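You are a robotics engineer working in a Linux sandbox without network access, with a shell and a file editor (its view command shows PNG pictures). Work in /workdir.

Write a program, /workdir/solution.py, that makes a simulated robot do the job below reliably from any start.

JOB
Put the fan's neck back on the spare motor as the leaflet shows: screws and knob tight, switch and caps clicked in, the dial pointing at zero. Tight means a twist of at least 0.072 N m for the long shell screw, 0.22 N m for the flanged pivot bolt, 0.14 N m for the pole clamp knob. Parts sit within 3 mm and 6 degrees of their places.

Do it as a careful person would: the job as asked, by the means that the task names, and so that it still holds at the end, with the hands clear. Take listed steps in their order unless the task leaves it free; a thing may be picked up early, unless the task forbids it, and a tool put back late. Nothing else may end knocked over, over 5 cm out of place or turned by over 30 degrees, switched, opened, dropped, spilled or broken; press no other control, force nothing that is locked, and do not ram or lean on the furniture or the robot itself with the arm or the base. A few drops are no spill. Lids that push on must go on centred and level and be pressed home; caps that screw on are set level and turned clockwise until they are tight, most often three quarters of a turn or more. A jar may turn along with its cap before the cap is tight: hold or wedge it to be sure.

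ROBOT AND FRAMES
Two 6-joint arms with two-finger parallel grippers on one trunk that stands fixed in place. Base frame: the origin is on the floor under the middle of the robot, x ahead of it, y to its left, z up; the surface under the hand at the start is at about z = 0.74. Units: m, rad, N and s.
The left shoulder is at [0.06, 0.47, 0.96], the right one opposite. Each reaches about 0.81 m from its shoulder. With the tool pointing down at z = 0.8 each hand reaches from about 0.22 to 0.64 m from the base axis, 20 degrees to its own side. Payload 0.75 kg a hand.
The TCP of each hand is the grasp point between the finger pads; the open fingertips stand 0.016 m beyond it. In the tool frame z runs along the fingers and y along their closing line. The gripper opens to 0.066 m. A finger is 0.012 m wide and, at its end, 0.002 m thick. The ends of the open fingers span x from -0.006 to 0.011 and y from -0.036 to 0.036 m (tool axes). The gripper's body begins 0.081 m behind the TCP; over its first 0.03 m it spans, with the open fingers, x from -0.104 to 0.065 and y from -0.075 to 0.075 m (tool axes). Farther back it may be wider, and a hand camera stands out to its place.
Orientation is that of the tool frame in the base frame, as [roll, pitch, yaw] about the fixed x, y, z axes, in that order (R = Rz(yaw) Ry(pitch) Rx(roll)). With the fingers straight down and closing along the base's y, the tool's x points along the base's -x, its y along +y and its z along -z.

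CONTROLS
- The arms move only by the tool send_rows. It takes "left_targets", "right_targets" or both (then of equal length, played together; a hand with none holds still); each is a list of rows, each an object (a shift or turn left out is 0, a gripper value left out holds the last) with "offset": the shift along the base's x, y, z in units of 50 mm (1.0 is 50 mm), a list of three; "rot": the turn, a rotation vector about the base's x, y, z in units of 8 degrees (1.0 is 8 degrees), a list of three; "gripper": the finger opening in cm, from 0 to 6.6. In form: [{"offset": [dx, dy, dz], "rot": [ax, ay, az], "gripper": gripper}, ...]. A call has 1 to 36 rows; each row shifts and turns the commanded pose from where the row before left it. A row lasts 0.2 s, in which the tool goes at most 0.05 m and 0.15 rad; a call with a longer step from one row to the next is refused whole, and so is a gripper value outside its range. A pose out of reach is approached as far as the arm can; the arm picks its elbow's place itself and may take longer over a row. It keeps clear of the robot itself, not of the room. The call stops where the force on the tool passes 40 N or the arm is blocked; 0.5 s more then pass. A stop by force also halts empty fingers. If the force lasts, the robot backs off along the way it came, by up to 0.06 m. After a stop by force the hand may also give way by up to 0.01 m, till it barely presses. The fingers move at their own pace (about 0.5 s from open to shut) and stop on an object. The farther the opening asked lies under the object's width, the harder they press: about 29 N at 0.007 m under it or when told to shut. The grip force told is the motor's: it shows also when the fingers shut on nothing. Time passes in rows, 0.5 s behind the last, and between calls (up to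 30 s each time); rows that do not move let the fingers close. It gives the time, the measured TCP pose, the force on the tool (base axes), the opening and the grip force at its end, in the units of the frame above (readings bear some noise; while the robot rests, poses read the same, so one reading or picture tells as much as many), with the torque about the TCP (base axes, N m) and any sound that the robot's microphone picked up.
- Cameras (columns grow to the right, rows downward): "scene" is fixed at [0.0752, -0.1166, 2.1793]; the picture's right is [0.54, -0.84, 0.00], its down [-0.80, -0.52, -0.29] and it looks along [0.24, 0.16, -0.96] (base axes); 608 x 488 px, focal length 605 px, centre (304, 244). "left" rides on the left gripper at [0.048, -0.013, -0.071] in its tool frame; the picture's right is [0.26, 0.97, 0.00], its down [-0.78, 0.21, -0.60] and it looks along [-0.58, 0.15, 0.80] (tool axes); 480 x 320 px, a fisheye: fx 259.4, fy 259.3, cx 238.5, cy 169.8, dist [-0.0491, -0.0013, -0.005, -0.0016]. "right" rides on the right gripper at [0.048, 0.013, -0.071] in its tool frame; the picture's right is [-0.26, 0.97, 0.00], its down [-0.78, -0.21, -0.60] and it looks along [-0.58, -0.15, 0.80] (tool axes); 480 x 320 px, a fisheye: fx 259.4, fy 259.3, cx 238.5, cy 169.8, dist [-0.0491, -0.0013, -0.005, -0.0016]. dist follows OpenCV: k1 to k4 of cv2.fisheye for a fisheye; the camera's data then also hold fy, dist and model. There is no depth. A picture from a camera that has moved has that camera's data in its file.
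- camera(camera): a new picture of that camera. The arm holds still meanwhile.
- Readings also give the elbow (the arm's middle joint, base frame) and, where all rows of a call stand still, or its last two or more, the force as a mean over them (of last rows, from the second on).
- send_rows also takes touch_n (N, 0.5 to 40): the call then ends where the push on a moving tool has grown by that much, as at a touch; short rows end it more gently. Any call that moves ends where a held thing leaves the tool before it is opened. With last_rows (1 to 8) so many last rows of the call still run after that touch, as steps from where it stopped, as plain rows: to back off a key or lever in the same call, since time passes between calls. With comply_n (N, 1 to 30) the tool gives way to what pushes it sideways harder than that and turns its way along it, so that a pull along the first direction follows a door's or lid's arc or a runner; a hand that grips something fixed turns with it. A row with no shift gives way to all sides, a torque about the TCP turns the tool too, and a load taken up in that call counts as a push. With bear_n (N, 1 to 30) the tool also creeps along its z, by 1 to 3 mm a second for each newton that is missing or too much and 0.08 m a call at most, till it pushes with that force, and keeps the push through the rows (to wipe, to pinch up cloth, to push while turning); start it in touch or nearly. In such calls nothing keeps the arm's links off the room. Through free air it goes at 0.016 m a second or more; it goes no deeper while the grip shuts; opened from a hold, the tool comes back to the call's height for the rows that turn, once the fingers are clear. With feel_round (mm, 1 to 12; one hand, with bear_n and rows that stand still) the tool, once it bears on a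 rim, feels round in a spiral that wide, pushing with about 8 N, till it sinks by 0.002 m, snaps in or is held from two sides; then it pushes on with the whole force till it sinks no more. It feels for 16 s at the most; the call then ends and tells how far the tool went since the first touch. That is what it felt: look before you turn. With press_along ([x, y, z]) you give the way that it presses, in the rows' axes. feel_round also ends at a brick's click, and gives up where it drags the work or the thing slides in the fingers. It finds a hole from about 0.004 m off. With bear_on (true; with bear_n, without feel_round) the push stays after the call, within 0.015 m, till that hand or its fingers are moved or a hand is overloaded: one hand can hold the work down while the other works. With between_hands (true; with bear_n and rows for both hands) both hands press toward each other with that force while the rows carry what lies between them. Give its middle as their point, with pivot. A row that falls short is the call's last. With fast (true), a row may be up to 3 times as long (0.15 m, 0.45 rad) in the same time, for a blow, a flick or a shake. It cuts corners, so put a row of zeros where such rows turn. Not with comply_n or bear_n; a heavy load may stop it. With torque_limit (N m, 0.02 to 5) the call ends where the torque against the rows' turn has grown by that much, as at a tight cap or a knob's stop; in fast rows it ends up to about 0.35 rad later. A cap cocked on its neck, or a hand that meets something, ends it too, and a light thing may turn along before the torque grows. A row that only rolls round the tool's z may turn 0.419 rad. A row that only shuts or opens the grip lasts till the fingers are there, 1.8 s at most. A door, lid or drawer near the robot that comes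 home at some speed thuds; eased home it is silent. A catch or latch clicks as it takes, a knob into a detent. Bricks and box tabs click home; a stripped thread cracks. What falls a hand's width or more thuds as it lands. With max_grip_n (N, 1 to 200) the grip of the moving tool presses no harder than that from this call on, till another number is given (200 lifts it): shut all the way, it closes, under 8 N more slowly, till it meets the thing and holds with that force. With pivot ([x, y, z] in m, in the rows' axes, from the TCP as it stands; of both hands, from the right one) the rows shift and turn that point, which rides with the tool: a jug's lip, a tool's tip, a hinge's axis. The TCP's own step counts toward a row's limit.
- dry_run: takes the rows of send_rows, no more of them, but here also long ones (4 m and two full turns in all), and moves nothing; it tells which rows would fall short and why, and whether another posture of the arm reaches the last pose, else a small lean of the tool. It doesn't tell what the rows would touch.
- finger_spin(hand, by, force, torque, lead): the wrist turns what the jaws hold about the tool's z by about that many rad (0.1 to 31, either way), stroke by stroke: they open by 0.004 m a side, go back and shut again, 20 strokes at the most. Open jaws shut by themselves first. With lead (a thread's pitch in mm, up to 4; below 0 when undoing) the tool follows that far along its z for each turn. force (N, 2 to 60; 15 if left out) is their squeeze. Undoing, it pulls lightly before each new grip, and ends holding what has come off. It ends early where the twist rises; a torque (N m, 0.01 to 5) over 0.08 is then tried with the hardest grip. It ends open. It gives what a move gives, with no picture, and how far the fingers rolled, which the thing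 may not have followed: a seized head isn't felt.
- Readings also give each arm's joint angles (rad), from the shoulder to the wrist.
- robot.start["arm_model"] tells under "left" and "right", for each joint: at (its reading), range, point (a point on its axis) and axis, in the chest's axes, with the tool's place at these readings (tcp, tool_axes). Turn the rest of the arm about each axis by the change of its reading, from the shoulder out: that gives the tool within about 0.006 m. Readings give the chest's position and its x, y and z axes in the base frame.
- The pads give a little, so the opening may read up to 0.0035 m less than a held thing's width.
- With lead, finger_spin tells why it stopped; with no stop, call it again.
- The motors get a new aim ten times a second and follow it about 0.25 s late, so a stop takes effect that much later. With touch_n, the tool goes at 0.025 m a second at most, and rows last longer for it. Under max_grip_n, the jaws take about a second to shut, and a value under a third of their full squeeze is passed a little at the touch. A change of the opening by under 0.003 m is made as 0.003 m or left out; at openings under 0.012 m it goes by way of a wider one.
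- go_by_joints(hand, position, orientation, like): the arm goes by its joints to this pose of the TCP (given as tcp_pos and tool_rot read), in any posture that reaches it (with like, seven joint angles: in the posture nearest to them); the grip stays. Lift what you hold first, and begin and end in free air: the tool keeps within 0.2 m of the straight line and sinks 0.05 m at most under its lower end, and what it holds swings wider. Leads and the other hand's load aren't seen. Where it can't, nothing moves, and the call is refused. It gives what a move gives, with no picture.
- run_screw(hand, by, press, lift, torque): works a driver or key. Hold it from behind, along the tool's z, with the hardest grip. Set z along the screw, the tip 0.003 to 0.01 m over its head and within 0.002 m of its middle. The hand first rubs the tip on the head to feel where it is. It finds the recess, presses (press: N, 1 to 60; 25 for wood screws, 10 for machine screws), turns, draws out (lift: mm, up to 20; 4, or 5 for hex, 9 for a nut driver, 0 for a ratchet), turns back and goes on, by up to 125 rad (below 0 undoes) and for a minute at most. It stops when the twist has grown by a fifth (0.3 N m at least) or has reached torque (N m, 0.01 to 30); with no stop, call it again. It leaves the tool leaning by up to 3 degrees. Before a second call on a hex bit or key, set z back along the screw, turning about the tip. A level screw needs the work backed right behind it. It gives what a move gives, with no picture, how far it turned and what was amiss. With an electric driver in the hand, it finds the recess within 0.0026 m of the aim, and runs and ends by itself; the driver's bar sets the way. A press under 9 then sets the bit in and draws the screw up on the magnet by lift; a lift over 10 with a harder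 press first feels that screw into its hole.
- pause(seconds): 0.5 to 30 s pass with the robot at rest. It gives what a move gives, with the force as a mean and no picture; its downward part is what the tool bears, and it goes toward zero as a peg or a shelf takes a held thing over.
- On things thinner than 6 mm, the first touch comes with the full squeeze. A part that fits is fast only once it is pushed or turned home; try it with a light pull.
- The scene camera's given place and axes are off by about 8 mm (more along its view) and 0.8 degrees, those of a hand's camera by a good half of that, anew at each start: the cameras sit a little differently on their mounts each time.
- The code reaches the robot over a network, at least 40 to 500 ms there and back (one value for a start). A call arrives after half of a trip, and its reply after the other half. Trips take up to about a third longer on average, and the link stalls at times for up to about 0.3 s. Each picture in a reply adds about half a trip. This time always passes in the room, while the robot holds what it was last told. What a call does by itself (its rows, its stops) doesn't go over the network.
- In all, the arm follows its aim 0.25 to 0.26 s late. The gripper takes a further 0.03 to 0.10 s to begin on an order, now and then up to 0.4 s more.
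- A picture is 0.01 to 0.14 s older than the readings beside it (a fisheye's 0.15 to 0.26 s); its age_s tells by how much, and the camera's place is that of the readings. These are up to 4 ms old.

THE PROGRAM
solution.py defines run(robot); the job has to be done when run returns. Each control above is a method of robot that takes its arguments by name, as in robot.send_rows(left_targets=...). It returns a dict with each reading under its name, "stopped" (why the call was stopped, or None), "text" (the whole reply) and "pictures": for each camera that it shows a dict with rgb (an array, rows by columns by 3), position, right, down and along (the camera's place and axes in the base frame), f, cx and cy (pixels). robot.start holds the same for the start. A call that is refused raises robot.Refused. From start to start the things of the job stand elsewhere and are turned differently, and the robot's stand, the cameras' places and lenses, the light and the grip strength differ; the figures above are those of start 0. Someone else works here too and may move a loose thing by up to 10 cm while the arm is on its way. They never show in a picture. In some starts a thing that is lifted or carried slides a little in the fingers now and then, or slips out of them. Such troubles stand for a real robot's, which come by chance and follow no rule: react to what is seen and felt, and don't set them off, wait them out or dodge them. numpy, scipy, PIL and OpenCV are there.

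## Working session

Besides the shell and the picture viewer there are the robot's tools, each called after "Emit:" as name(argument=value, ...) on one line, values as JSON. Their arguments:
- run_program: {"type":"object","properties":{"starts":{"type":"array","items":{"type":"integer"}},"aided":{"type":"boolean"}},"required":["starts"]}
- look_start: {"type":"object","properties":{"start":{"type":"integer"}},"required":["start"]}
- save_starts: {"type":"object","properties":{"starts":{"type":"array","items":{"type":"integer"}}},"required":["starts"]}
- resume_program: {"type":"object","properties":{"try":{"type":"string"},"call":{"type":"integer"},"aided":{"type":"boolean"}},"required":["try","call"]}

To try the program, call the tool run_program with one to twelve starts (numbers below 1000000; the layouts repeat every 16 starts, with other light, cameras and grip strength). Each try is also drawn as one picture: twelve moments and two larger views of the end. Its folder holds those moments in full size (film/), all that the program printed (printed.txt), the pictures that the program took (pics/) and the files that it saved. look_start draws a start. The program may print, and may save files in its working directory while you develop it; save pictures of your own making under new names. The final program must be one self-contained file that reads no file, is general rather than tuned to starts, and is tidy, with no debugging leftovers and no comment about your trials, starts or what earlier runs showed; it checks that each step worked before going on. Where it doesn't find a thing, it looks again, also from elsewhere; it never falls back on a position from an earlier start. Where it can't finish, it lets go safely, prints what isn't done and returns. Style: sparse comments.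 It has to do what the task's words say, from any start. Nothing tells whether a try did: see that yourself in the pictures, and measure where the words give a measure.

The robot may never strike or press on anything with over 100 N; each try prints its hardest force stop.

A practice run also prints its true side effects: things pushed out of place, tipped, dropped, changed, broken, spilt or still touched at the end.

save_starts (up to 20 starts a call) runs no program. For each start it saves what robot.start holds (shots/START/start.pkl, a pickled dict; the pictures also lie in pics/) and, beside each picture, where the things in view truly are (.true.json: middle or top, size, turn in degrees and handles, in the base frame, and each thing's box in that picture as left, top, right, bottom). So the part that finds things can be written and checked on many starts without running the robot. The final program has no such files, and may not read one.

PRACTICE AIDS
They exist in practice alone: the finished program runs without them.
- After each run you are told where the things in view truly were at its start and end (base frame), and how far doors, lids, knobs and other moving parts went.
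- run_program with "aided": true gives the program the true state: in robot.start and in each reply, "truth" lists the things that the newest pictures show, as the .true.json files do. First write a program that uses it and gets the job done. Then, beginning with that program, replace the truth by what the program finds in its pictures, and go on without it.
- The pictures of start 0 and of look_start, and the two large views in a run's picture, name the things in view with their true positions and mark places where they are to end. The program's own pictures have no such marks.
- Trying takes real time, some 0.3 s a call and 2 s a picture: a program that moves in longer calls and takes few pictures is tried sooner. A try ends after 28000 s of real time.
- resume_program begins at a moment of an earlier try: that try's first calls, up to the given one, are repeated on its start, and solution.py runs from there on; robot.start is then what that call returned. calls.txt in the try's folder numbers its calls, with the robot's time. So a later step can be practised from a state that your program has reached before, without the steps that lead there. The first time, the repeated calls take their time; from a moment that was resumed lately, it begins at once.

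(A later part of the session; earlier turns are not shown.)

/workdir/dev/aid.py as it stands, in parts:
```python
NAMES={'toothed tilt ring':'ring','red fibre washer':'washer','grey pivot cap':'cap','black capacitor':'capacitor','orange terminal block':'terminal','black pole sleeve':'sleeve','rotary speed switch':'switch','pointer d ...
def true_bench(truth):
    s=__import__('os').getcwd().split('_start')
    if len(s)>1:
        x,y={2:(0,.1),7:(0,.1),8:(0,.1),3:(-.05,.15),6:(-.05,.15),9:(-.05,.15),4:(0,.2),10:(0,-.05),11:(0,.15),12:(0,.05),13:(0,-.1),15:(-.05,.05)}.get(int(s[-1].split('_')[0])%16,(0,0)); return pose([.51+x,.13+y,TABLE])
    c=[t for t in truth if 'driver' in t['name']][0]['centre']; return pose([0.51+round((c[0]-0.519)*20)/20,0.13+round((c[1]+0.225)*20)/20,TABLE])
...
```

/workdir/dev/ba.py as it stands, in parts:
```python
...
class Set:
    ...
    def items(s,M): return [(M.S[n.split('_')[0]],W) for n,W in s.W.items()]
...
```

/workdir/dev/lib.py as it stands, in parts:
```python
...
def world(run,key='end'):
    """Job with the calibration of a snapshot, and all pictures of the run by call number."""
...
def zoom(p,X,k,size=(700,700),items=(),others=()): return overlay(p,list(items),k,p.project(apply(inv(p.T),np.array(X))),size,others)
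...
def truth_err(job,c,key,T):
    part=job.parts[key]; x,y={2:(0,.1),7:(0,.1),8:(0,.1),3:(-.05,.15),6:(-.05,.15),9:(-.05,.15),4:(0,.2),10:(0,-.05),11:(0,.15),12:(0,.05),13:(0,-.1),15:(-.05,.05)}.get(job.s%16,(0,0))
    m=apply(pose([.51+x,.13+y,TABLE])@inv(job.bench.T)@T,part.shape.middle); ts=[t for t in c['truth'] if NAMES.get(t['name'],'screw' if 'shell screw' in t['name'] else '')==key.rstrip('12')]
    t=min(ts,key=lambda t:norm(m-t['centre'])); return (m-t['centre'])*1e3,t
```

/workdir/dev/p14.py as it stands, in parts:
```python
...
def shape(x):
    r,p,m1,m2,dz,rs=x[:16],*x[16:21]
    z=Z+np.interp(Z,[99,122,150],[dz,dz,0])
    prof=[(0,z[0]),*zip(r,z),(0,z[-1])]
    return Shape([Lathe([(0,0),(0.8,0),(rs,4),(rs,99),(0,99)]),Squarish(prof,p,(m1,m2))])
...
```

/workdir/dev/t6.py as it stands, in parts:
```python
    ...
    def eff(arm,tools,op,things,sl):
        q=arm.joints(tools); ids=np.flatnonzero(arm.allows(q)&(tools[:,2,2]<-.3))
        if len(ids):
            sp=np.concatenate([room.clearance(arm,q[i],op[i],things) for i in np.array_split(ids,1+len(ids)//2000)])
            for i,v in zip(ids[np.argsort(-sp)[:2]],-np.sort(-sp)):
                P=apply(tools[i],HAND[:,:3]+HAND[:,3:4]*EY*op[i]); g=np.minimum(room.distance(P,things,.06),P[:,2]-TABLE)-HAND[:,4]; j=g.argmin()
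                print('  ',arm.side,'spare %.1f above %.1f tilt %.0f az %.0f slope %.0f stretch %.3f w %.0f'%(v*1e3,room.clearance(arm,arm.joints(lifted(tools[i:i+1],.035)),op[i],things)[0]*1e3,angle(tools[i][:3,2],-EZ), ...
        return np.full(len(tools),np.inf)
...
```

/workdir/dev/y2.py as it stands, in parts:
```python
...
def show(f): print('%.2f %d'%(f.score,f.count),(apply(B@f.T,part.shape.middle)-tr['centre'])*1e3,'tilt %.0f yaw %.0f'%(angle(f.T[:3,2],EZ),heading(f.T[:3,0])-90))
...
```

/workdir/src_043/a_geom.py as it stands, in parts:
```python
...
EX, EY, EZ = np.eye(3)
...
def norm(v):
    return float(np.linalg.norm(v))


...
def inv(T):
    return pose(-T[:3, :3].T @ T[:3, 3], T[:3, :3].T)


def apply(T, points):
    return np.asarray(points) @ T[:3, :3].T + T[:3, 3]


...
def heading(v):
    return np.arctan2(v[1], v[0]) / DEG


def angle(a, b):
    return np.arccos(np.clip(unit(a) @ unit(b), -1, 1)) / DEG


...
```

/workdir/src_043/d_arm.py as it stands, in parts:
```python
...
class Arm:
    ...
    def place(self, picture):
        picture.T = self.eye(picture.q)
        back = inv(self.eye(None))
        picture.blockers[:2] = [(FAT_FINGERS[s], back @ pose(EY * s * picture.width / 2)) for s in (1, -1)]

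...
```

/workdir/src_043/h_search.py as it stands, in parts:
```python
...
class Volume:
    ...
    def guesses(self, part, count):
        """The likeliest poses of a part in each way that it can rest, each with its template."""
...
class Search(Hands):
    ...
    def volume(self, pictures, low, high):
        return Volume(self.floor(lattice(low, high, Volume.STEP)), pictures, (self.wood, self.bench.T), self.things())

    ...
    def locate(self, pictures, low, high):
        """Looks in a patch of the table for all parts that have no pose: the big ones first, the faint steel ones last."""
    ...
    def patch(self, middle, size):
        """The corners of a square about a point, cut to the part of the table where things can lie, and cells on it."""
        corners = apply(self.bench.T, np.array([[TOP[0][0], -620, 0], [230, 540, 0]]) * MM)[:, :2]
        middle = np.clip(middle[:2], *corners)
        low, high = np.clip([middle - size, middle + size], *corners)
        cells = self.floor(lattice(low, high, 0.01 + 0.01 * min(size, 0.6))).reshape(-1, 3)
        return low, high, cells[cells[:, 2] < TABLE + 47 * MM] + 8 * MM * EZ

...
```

```bash
cd /workdir/dev; export OMP_NUM_THREADS=1 OPENBLAS_NUM_THREADS=1; cat aid.py | head -30 | cut -c1-250; cat > z9.py <<'E'
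# z9.py run state key first last : locate one part in recorded pictures
import lib
from lib import *
run,st,key,a,b=sys.argv[1:6]; job,P=world(run,st); part=job.parts[key]; pics=[p for n,p in P.items() if int(a)<=n<=int(b)]
for p in pics: p.arm.place(p)
for x in job.arms: x.held=None
job.leaflet.sure=True
tr=[t for p in pics for t in p.truth or [] if NAMES.get(t['name'],'screw' if 'shell screw' in t['name'] else '')==key.rstrip('12')][-1]
B=true_bench(job.truth); c=apply(job.bench.T@inv(B),np.array(tr['centre'])); print(len(pics),'pics; truth',tr['centre'],tr['tilt'],tr['yaw'],'in bench',apply(inv(B),np.array(tr['centre']))*1e3)
def note(what,*x):
    if what=='found':
        for w,p,f,v in sorted(x[0],key=lambda f:-f[0])[:6]: print('  %s worth %.2f score %.2f n %d tilt %.0f'%(p.name,w,f.score,f.count,angle(f.T[:3,2],EZ)),(apply(f.T,p.shape.middle)-c)*1e3)
lib.note=note
part.T=None; low,high,_=job.patch(c,0.14); t0=time.time(); job.locate(pics,low,high)
print('->',None if part.T is None else ((apply(part.T,part.shape.middle)-c)*1e3,angle(part.T[:3,2],EZ),part.sure),'%.1fs'%(time.time()-t0))
v=job.volume(pics,low,high) if part.T is None else None
if v:
    for T,_ in v.guesses(part,10): print('   guess',(apply(T,part.shape.middle)-c)*1e3,'tilt %.0f az %.0f'%(angle(T[:3,2],EZ),heading(T[:3,2])))
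show([zoom(p,c,3,(300,300),[(part.shape,part.T)] if part.T is not None else []) for p in sorted(pics,key=lambda p:norm(p.T[:3,3]-c))[:8]],'z9',4) if 0 else cv2.imwrite('/workdir/v/z9.png',np.hstack([zoom(p,c,2.5,(300,300),[(part.shape,part.T)] if part.T is not None else []) for p in sorted(pics,key=lambda p:norm(p.T[:3,3]-c))[:5]]))
E
python z9.py 043_start206 terminal switch 238 275
```

```text
NAMES={'toothed tilt ring':'ring','red fibre washer':'washer','grey pivot cap':'cap','black capacitor':'capacitor','orange terminal block':'terminal','black pole sleeve':'sleeve','rotary speed switch':'switch','pointer dial':'dial','lower neck shell'
def true_bench(truth):
    s=__import__('os').getcwd().split('_start')
    if len(s)>1:
        x,y={2:(0,.1),7:(0,.1),8:(0,.1),3:(-.05,.15),6:(-.05,.15),9:(-.05,.15),4:(0,.2),10:(0,-.05),11:(0,.15),12:(0,.05),13:(0,-.1),15:(-.05,.05)}.get(int(s[-1].split('_')[0])%16,(0,0)); return pose([.51+x,.13+y,TABLE])
    c=[t for t in truth if 'driver' in t['name']][0]['centre']; return pose([0.51+round((c[0]-0.519)*20)/20,0.13+round((c[1]+0.225)*20)/20,TABLE])
def true_pose(t,part,yaw=None):
    k=NAMES.get(t['name'],'screw'); R=turn(EZ,t['yaw'] if yaw is None else yaw)@turn(EY,t['tilt'])
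    if k in('lower','upper'): R=R@turn(EZ,90)
    if k=='dial': R=R@turn(EZ,180)
    if k=='sleeve': R=turn(EZ,t['yaw']+90)@turn(EY,90)
    return pose(t['centre'])@R@pose(-part.shape.middle)
def fill(room,truth,B=None):
    B0=true_bench(truth); room.bench.T=B=B0 if B is None else B
    for t in truth:
        if t['name'] in NAMES: p=room.parts[NAMES[t['name']]]; p.T=B@inv(B0)@true_pose(t,p)
    room.parts['screw1'].T=B@shift(45,-172,4); room.parts['screw2'].T=B@shift(45,-200,4)
9 pics; truth [0.476, 0.07, 0.756] 116 138.0 in bench [-34. -60.  16.]
-> None 1.0s
   guess [15.    5.   14.75] tilt 0 az 0
   guess [15.    2.5  14.75] tilt 0 az 0
   guess [17.5   5.   14.75] tilt 0 az 0
   guess [17.5   5.   14.75] tilt 0 az 0
   guess [14.98 19.98  7.45] tilt 90 az 90
   guess [ 25.  -10.   -1.8] tilt 90 az -60
   guess [ 2.5  17.48  7.45] tilt 90 az 150
   guess [30.  12.5 -1.8] tilt 90 az 30
   guess [ 25.  -15.   -1.8] tilt 90 az -60
   guess [  5.  -15.   -1.8] tilt 90 az -120
```

View /workdir/v/z9.png

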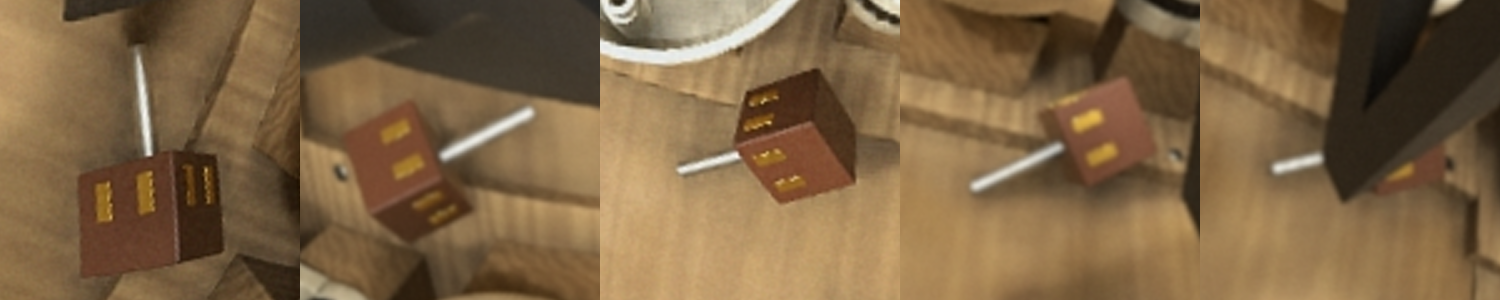

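```bash
cd /workdir; ls; wc -l src/*
```

```text
cases
dev
pics
runs
shots
solution.py
src
src_031
src_033
src_034
src_035
src_037
src_038
src_040
src_040b
src_041
src_042
src_043
start0
v
   313 src/a_geom.py
   196 src/b_shapes.py
   194 src/c_vision.py
   370 src/d_arm.py
   170 src/e_parts.py
   205 src/f_room.py
   280 src/g_hands.py
   340 src/h_search.py
   263 src/i_driver.py
   263 src/j_job.py
  2594 total
```

```bash
cd /workdir; cat src/h_search.py
```

```text
# ---------------------------------------------------------------- looking for things

HIGH_VIEWS = ((0.33, 0.20, -10, 15), (0.42, 0.36, -80, 10), (0.50, 0.22, -150, 25), (0.33, 0.06, 40, 10))
# The switch takes the dial one way round only, but its four sides look alike. Its zero is taken to be on the side that it lies on,
# or if it stands, on the side that needs the least turn. Its x axis points away from that side.
AS_FOUND = np.outer([0, -1, 3, 0], [1, 0, 0, 0])


def pointing(T, pictures):
    """The dial's pose, turned so that its x axis lies along the white stripe."""
    turns = spun(2, np.arange(0, 360, 3) * DEG)
    spokes = (T @ turns @ np.array([[r * MM, 0, 23 * MM, 1] for r in (6, 8, 10, 12, 14)]).T).transpose(0, 2, 1)[..., :3]
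    brightness = np.zeros(len(turns))
    for picture in pictures:
        uv = picture.project(apply(inv(picture.T), spokes)).astype("f4")
        blue = cv2.remap(picture.rgb, uv, None, cv2.INTER_LINEAR)[..., 2].astype(float)
        brightness += np.median(blue - np.maximum(np.roll(blue, 7, 0), np.roll(blue, -7, 0)), 1)
    return T @ turns[brightness.argmax()]


def template(shape, rest):
    """Points in a resting shape, and points of free air beside it; thin limbs get more than their share."""
    step = np.clip(shape.radius / 20, 1.2 * MM, 2.5 * MM)
    corners = apply(rest, list(itertools.product(*zip(shape.low, shape.high))))
    plan = lattice(corners.min(0) - 9 * MM, corners.max(0) + 9 * MM, step) * [1, 1, 0]
    points = plan[:, :, None] + np.arange(step / 2, corners[:, 2].max(), step)[:, None] * EZ
    solid = shape.distance(apply(inv(rest), points)) < 0
    aside = ndimage.distance_transform_edt(~solid.any(2))[..., None] * step
    beside = (aside > 3.5 * MM) & (ndimage.distance_transform_edt(~solid) * step < 7.5 * MM)
    bulk = ndimage.gaussian_filter(solid * 1.0, 4 * MM / step)
    order = np.random.default_rng(0).exponential(size=solid.shape) * np.where(solid, bulk, 1)
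    return [points[where][order[where].argsort()[:int(4000 * shape.radius)]] for where in (solid, beside)]


@functools.cache
def templates(part):
    rests = [pose(apply(rest, part.shape.middle) * [-1, -1, 0]) @ rest for rest in part.rests]
    return [(rest, template(part.shape, rest)) for rest in rests]


class Volume:
    """Voxels over the table, with the share to which pictures show something there, its redness and its brightness."""

    STEP, LEVELS = 2.5 * MM, 30

    def __init__(self, ground, pictures, wood, things):
        self.ground, self.views = ground, []
        for picture in pictures:
            depth = picture.depth_map(wood, things)
            _, bare, far = picture.pixels(ground[::4, ::4].reshape(-1, 3), depth)
            if len(far) > 30:
                self.views.append((picture, depth, picture.tints(bare)))
        rough = self.sample(ground[::2, ::2, None] + np.array([3, 10, 20])[:, None] * MM * EZ)[..., 0].max(-1)
        rough = cv2.resize(rough, None, fx=2, fy=2)[:ground.shape[0], :ground.shape[1]]
        near = ndimage.distance_transform_edt(rough < 0.2) * self.STEP + (ground[..., 2] > TABLE + 47 * MM)
        self.places = np.c_[np.argwhere(near < 10 * MM), ((ground[near < 10 * MM, 2] - TABLE) / self.STEP).round().astype(int)]
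        feet = ground[near < 16 * MM] * [1, 1, 0] + TABLE * EZ
        self.voxels = np.zeros((*ground.shape[:2], self.LEVELS, 3), "f4")
        self.voxels[near < 16 * MM] = self.sample(feet[:, None] + (np.arange(self.LEVELS)[:, None] + 0.5) * self.STEP * EZ, 0.4)

    def sample(self, points, unseen=0.0):
        flat = points.reshape(-1, 3)
        sums, weights = np.zeros((len(flat), 3), "f4"), np.full(len(flat), 0.03, "f4")
        sums[:, 0] = weights * (1 - unseen) ** 2
        for picture, depth, tints in self.views:
            ids, pixels, far = picture.pixels(flat, depth)
            values, weight = tints[pixels], np.minimum(0.22 / far, 1) ** 3
            values[:, 0] = (1 - values[:, 0]) ** 2
            sums[ids] += values * weight[:, None]
            weights[ids] += weight
        sums /= weights[:, None]
        sums[:, 0] = 1 - np.sqrt(sums[:, 0])
        return sums.reshape(points.shape)

    def merits(self, part, points):
        """For each place, how well a template laid there agrees with what shows."""
        strides = np.array([self.voxels.shape[1] * self.LEVELS, self.LEVELS, 1])
        voxels, places = self.voxels.reshape(-1, 3), (self.places @ strides)[:, None]
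        inner, outer = (np.floor(p / self.STEP + [0.5, 0.5, 0]).astype(int) @ strides for p in points)
        first = voxels.take(places + inner[:16], 0, mode="clip").mean(1)
        merits = 1 / (1 + (((first[:, 1:] - part.colour) / [0.3, 1.5]) ** 2).sum(1) ** 2)
        likely = merits * first[:, 0] > 0.15
        inside, outside = (voxels.take(3 * (places[likely] + offsets), mode="clip").mean(1) for offsets in (inner, outer))
        merits[likely] *= inside - outside
        return merits * likely

    def guesses(self, part, count):
        """The likeliest poses of a part in each way that it can rest, each with its template."""
        for rest, points in templates(part) if len(self.places) else ():
            fold = part.fold if abs(rest[2, 2]) > 0.99 else 1
            yaws = np.arange(0, 360 / fold, 15 if part.shape.radius < 0.05 else 6)
            merits = np.array([self.merits(part, [apply(turn(EZ, yaw), p) for p in points]) for yaw in yaws])
            least = max(0.1, 0.35 * merits.max())
            for _ in range(count):
                i, j = np.unravel_index(merits.argmax(), merits.shape)
                near = np.linalg.norm(self.places[:, :2] - self.places[j, :2], axis=1) * self.STEP < max(part.shape.radius, 22 * MM)
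                for yaw in yaws[i] + np.array([0, 180, 90, -90] if fold == 1 else [0]):
                    i, j = np.unravel_index((merits * near * (np.abs(wrap(yaws - yaw)) < 40)[:, None]).argmax(), merits.shape)
                    if merits[i, j] > least and near[j]:
                        yield pose(self.ground[tuple(self.places[j, :2])]) @ turn(EZ, yaws[i]) @ rest, [apply(inv(rest), p) for p in points]
                merits[:, near] = 0

    def showing(self, point, count=4):
        """The pictures that show a point from nearest."""
        found = [p for p, depth, _ in self.views if len(p.pixels(point[None], depth)[0])]
        return sorted(found, key=lambda p: norm(p.T[:3, 3] - point))[:count]


class Search(Hands):
    def register(self, arm, pictures):
        """Finds the cradle in an arm's first pictures and calibrates the arm on it; tells whether they agree."""
        if self.bench.T is None:
            guesses = [pose(p) for p in lattice((0.43, -0.02), (0.56, 0.41), 0.06).reshape(-1, 3)]
        else:
            guesses = [self.bench.T @ shift(x, y) for x, y in ((0, 0), (30, 0), (-30, 0), (0, 30), (0, -30))]
        for yaw in (0, -12, 12, -24, 24):
            fits = [(arm.compare(p, self.bench.shape, T @ turn(EZ, yaw), [], **WIDE_SEARCH), p) for p in pictures for T in guesses]
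            fit, best = max(fits, key=lambda found: (found[0].score - 0.2) * found[0].count ** 0.5)
            note("register", fit.score, fit.count, np.array(sorted([f.score * 100 for f, _ in fits if f.count > 100])[::-1]))
            if fit.score > 0.3 and fit.count > 150:
                break
        else:
            return False
        first = self.bench.T is None
        if first:
            self.bench.T = pose([*fit.T[:2, 3], TABLE]) @ turn(EZ, heading(fit.T[:3, 0]))
        agreed = arm.learn(best, self.bench.T, fit) + sum(self.sight_bench(p) for p in pictures if p is not best)
        for _ in range(3 * first):
            self.bench.T = arm.recentre() @ self.bench.T
        self.driver.T = self.bench.T @ DRIVER_HOLE
        return agreed >= 3

    def volume(self, pictures, low, high):
        return Volume(self.floor(lattice(low, high, Volume.STEP)), pictures, (self.wood, self.bench.T), self.things())

    def find_leaflet(self, pictures):
        """Slides the leaflet's foot about till it covers no wood and has wood before and beside it."""
        rough, self.leaflet.T = self.leaflet.T, None
        low = rough[:2, 3] - (0.2, 0.32)
        volume = self.volume(pictures, low, low + (0.36, 0.5))
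        covered = volume.sample(volume.ground, 0.5)[..., 0]
        guesses = np.array([rough @ shift(x, y) @ turn(EZ, a) for x in range(-10, 150, 6) for y in range(-50, 70, 10) for a in range(-16, 17, 2)])
        merits = 0
        for sign, x, y in ((1, -90, -202), (-1, -103, -218)):
            points = np.vstack([line((x, y, 0), (x, 100, 0), 8), line((x, y, 0), (0, y, 0), 8)])[:, :3]
            cells = ((guesses[:, :2, :3] @ points.T + guesses[:, :2, 3:] - low[:, None]) / Volume.STEP).transpose(1, 0, 2)
            merits = merits + sign * ndimage.map_coordinates(covered, cells, order=0, cval=0.5).mean(1)
        note("leaflet", merits.max())
        self.leaflet.T, self.leaflet.sure = guesses[merits.argmax()] if merits.max() > 0.3 else rough, True

    def identify(self, parts, volume):
        """Gives each of the parts the pose that the pictures bear out best, if any."""
        found = []
        for part in parts:
            guesses = list(volume.guesses(part, 3 + 24 // len(parts) if part.shape.radius < 0.05 else 3))
            for thing, hole in ((self.parts["knob"], KNOB_HOLE), (self.driver, DRIVER_HOLE)):
                if part is thing:
                    guesses += [(self.bench.T @ hole @ turn(EZ, a), template(part.shape, np.eye(4))) for a in (0, 22)]
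            for T, (inner, outer) in guesses:
                views = volume.showing(apply(T, part.shape.middle) + 8 * MM * EZ)
                if part is self.parts["dial"]:
                    T = pointing(T, views)
                fit = Fit(part.shape, T, part.doubt(T, (2.5, 2.5, 0.7), (0.7, 0.7, 10)), views, self.things(), (2, 1))
                if fit.count > 90 and fit.score > 0.17:
                    filled = volume.sample(apply(fit.T, np.vstack([inner, outer])), 0.4)[:, 0]
                    merit = filled[:len(inner)].mean() - filled[len(inner):].mean()
                    found.append(((fit.score - 0.12) * fit.count ** 0.3 + 2 * merit, part, fit, views))
        note("found", found)
        for worth, part, fit, views in sorted(found, key=lambda f: -f[0]):
            if part.T is None and worth > 1.25 and not self.clashes(part, fit.T):
                leaning = Fit(part.shape, fit.T, part.doubt(fit.T, (1.5, 1.5, 2.5), (12, 12, 5)), views, self.things(), (2, 1, 1))
                part.T, part.sure = part.facing(leaning.T if leaning.score > 1.2 * fit.score else fit.T, AS_FOUND), worth > 2.1

    def locate(self, pictures, low, high):
        """Looks in a patch of the table for all parts that have no pose: the big ones first, the faint steel ones last."""
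        for wanted in ((WHITE,), (BLACK, GREY, RED, BROWN, ORANGE), (STEEL,)):
            parts, before = [], None
            while parts != before:
                before, parts = parts, [p for p in (*self.parts.values(), self.driver) if p.T is None and p.colour in wanted]
                if parts and parts != before:
                    self.identify(parts, self.volume(pictures, low, high))

    def find_screws(self, pictures, least):
        """Looks for the screws in their rack."""
        for key, hole in SCREW_HOLES.items():
            part, T = self.parts[key], self.bench.T @ hole
            if part.T is None:
                nearest = sorted(pictures, key=lambda p: -len(p.visible(part.shape, T, self.things())))[:4]
                fit = Fit(part.shape, T, part.doubt(T, 0.7, 0.5), nearest, self.things(), (2, 1))
                note("rack", fit.score, fit.count)
                if fit.score >= least:
                    part.T, part.sure = T, fit.score > 0.25

    def clashes(self, part, T):
        """Whether a part at that pose would share its place with another."""
        def covers(a, A, b, B):
            gap = apply(inv(A) @ B, b.middle) - a.middle
            return norm(gap) < 12 * MM or (np.abs(gap) < 0.4 * (a.high - a.low)).all()

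        others = [(p.shape, p.T) for p in self.parts.values() if p.T is not None and p.shape.radius < 0.05]
        return any(covers(part.shape, T, *other) or covers(*other, part.shape, T) for other in others)

    def floor(self, points):
        """The points, moved up or down onto the table or the fixture that stands there."""
        local = apply(inv(self.bench.T), points.reshape(-1, 3)) * [1, 1, 0]
        origin = local.mean(0) + 8 * EZ
        rays = unit(local - origin)
        depth = np.minimum(self.bench.shape.hit(origin, rays), -8 / rays[:, 2])
        return apply(self.bench.T, origin + rays * depth[:, None]).reshape(points.shape)

    def viewpoints(self, low, high, count=220):
        """Pairs of an arm and joint values from which its camera can safely look down on a patch."""
        found = []
        for arm in self.free_arms():
            draws = self.random.uniform([*low - 0.06, TABLE + 0.08, -np.pi, -0.5, -0.45], [*high + 0.03, TABLE + 0.25, np.pi, 0.8, 0.45], (3000, 6))
            tools = spun(2, draws[:, 3]) @ spun(1, draws[:, 4]) @ spun(0, draws[:, 5]) @ DOWN
            tools[:, :3, 3] = draws[:, :3]
            q = arm.joints(tools)
            q = q[arm.allows(q) & (arm.stretch(q) < REACH - 15 * MM) & (np.abs(q[:, 5]) < 2.6) & (np.abs(q[:, 3]) < 1)][:2 * count]
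            if len(q):
                found += [(arm, v) for v in q[self.clearance(arm, q, WIDEST, self.things(), enough=30 * MM) > 29 * MM][:count]]
        return found

    def coverage(self, arm, q, cells, sharp):
        """How well a picture from there would show each of the cells: fully from the distance `sharp` or nearer."""
        picture = copy.copy(arm.lens)
        picture.q, picture.width, picture.blockers = q, WIDEST, []
        arm.place(picture)
        X, rays = apply(inv(picture.T), cells), cells - picture.T[:3, 3]
        distance = np.linalg.norm(X, axis=1)
        worth = np.minimum((sharp / distance) ** 2, 1) * -rays[:, 2] / distance * picture.inside(picture.project(X), 20) * (distance < 0.42)
        ids = np.flatnonzero(worth)
        for aside in (-6 * MM, 6 * MM):
            worth[ids] *= ~picture.hidden(X[ids] + aside * EX, self.things(self.leaflet))
        return worth

    def tour(self, cells, need, count, sharp):
        """Takes pictures that between them show the cells in need, and lessens the need by what they show."""
        pool = self.viewpoints(cells[need > 0, :2].min(0), cells[need > 0, :2].max(0))
        worths = np.array([self.coverage(arm, q, cells, sharp) for arm, q in pool])
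        eyes = np.array([arm.eye(q)[:3, 3] for arm, q in pool])
        chosen, fresh, pictures = [], np.ones(len(pool)), []
        for _ in range(min(count, len(pool))):
            best = int(((worths @ need + 1e-6) * fresh).argmax())
            chosen.append(pool[best])
            need *= 1 - 0.7 * worths[best]
            fresh = np.minimum(fresh, np.linalg.norm(eyes - eyes[best], axis=1) / 0.1)
        while chosen:
            chosen.sort(key=lambda view: (view[0] is not self.busy, np.abs(view[1] - view[0].q) @ [3, 3, 3, 1, 1, 1]))
            arm, q = chosen.pop(0)
            with contextlib.suppress(Trouble):
                self.go(arm, arm.true(q), WIDEST)
            pictures.append(self.look(arm))
        for picture in pictures:
            picture.arm.place(picture)
        return pictures

    def patch(self, middle, size):
        """The corners of a square about a point, cut to the part of the table where things can lie, and cells on it."""
        corners = apply(self.bench.T, np.array([[TOP[0][0], -620, 0], [230, 540, 0]]) * MM)[:, :2]
        middle = np.clip(middle[:2], *corners)
        low, high = np.clip([middle - size, middle + size], *corners)
        cells = self.floor(lattice(low, high, 0.01 + 0.01 * min(size, 0.6))).reshape(-1, 3)
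        return low, high, cells[cells[:, 2] < TABLE + 47 * MM] + 8 * MM * EZ

    def seek(self, wanted, middle, size, count, pictures=()):
        """Looks over a patch till the wanted parts are found, then more closely at whatever else shows there."""
        low, high, cells = self.patch(middle, size)
        need = np.exp(-(np.linalg.norm(cells - middle, axis=1) / size) ** 2)
        pictures = [*pictures, *self.tour(cells, need, count, 0.25)]
        if not self.leaflet.sure:
            self.find_leaflet(pictures)
        for again in (True, True, False):
            for picture in pictures:
                picture.arm.place(picture)
            self.find_screws(pictures, 0 if again else 0.2)
            self.locate(pictures, low, high)
            doubtful = [part for part in wanted if part.T is None or not part.sure]
            if not again or not doubtful:
                break
            if all(part.T is not None for part in doubtful):
                spots = np.array([apply(part.T, part.shape.middle) + 5 * MM * EZ for part in doubtful])
                pictures += self.tour(spots, np.ones(len(spots)), 1 + len(spots), 0.14)
                for part in doubtful:
                    part.T = None
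                self.find_screws(pictures, 0.2)
                self.locate(pictures, low, high)
                if all(part.T is not None for part in doubtful):
                    break
            unexplained = self.volume(pictures, low, high).voxels[..., 0].max(2)
            index = ((cells[:, :2] - low) / Volume.STEP).T
            need += ndimage.map_coordinates(ndimage.maximum_filter(unexplained, 5), index, order=0) > 0.45
            pictures += self.tour(cells, need, 2 + count // 3, 0.18)
        return all(part.T is not None for part in wanted)

    def regain(self, part):
        """Finds a part that has been moved or dropped, and checks on its loose neighbours."""
        middle = apply(self.bench.T if part.T is None else part.T, part.shape.middle)
        for size, count in ((0.14, 3), (0.3, 6), (1.2, 14)):
            low, high, _ = self.patch(middle, size)
            before = {p: p.T for p in (part, *self.parts.values())
                      if p is part or p.T is not None and not p.fitted and np.all((p.T[:2, 3] > low + 0.03) & (p.T[:2, 3] < high - 0.03))}
            for p in before:
                p.T = None
            found = self.seek([part], middle, size, count)
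            for p, T in before.items():
                p.T = T if p.T is None else p.facing(p.T, AS_FOUND if T is None else T)
            if found:
                return
        raise Trouble(f"the {part.name} can't be found")

    def survey(self):
        """Calibrates both arms on the cradle and finds all parts."""
        for arm in self.arms:
            arm.jump(self.parked(arm))
        pictures = self.calibrate(self.arms[0], 1) + self.calibrate(self.arms[1], -1)
        self.leaflet.T = self.bench.T @ shift(140, 340)
        self.seek(list(self.parts.values()), apply(self.bench.T, [-0.08, -0.15, 0]), 0.75, 14, pictures)
        for part in self.parts.values():
            if part.T is None:
                with contextlib.suppress(Trouble):
                    self.regain(part)

    def calibrate(self, arm, side):
        known = self.bench.T
        for aside in (0, -0.05, 0.05):
            pictures = []
            for x, y, yaw, lean in HIGH_VIEWS:
                self.go(arm, pose([x, side * (y + aside), TABLE + 0.28]) @ turn(EZ, side * yaw + 400 * aside) @ turn(EY, lean) @ DOWN, WIDEST)
                pictures.append(arm.picture())
                arm.sight_fingers(pictures[-1])
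            for picture in pictures:
                arm.place(picture)
            if self.register(arm, pictures):
                return pictures
            arm.forget()
            self.bench.T = known
        raise Trouble("the cradle with the motor can't be found")
```

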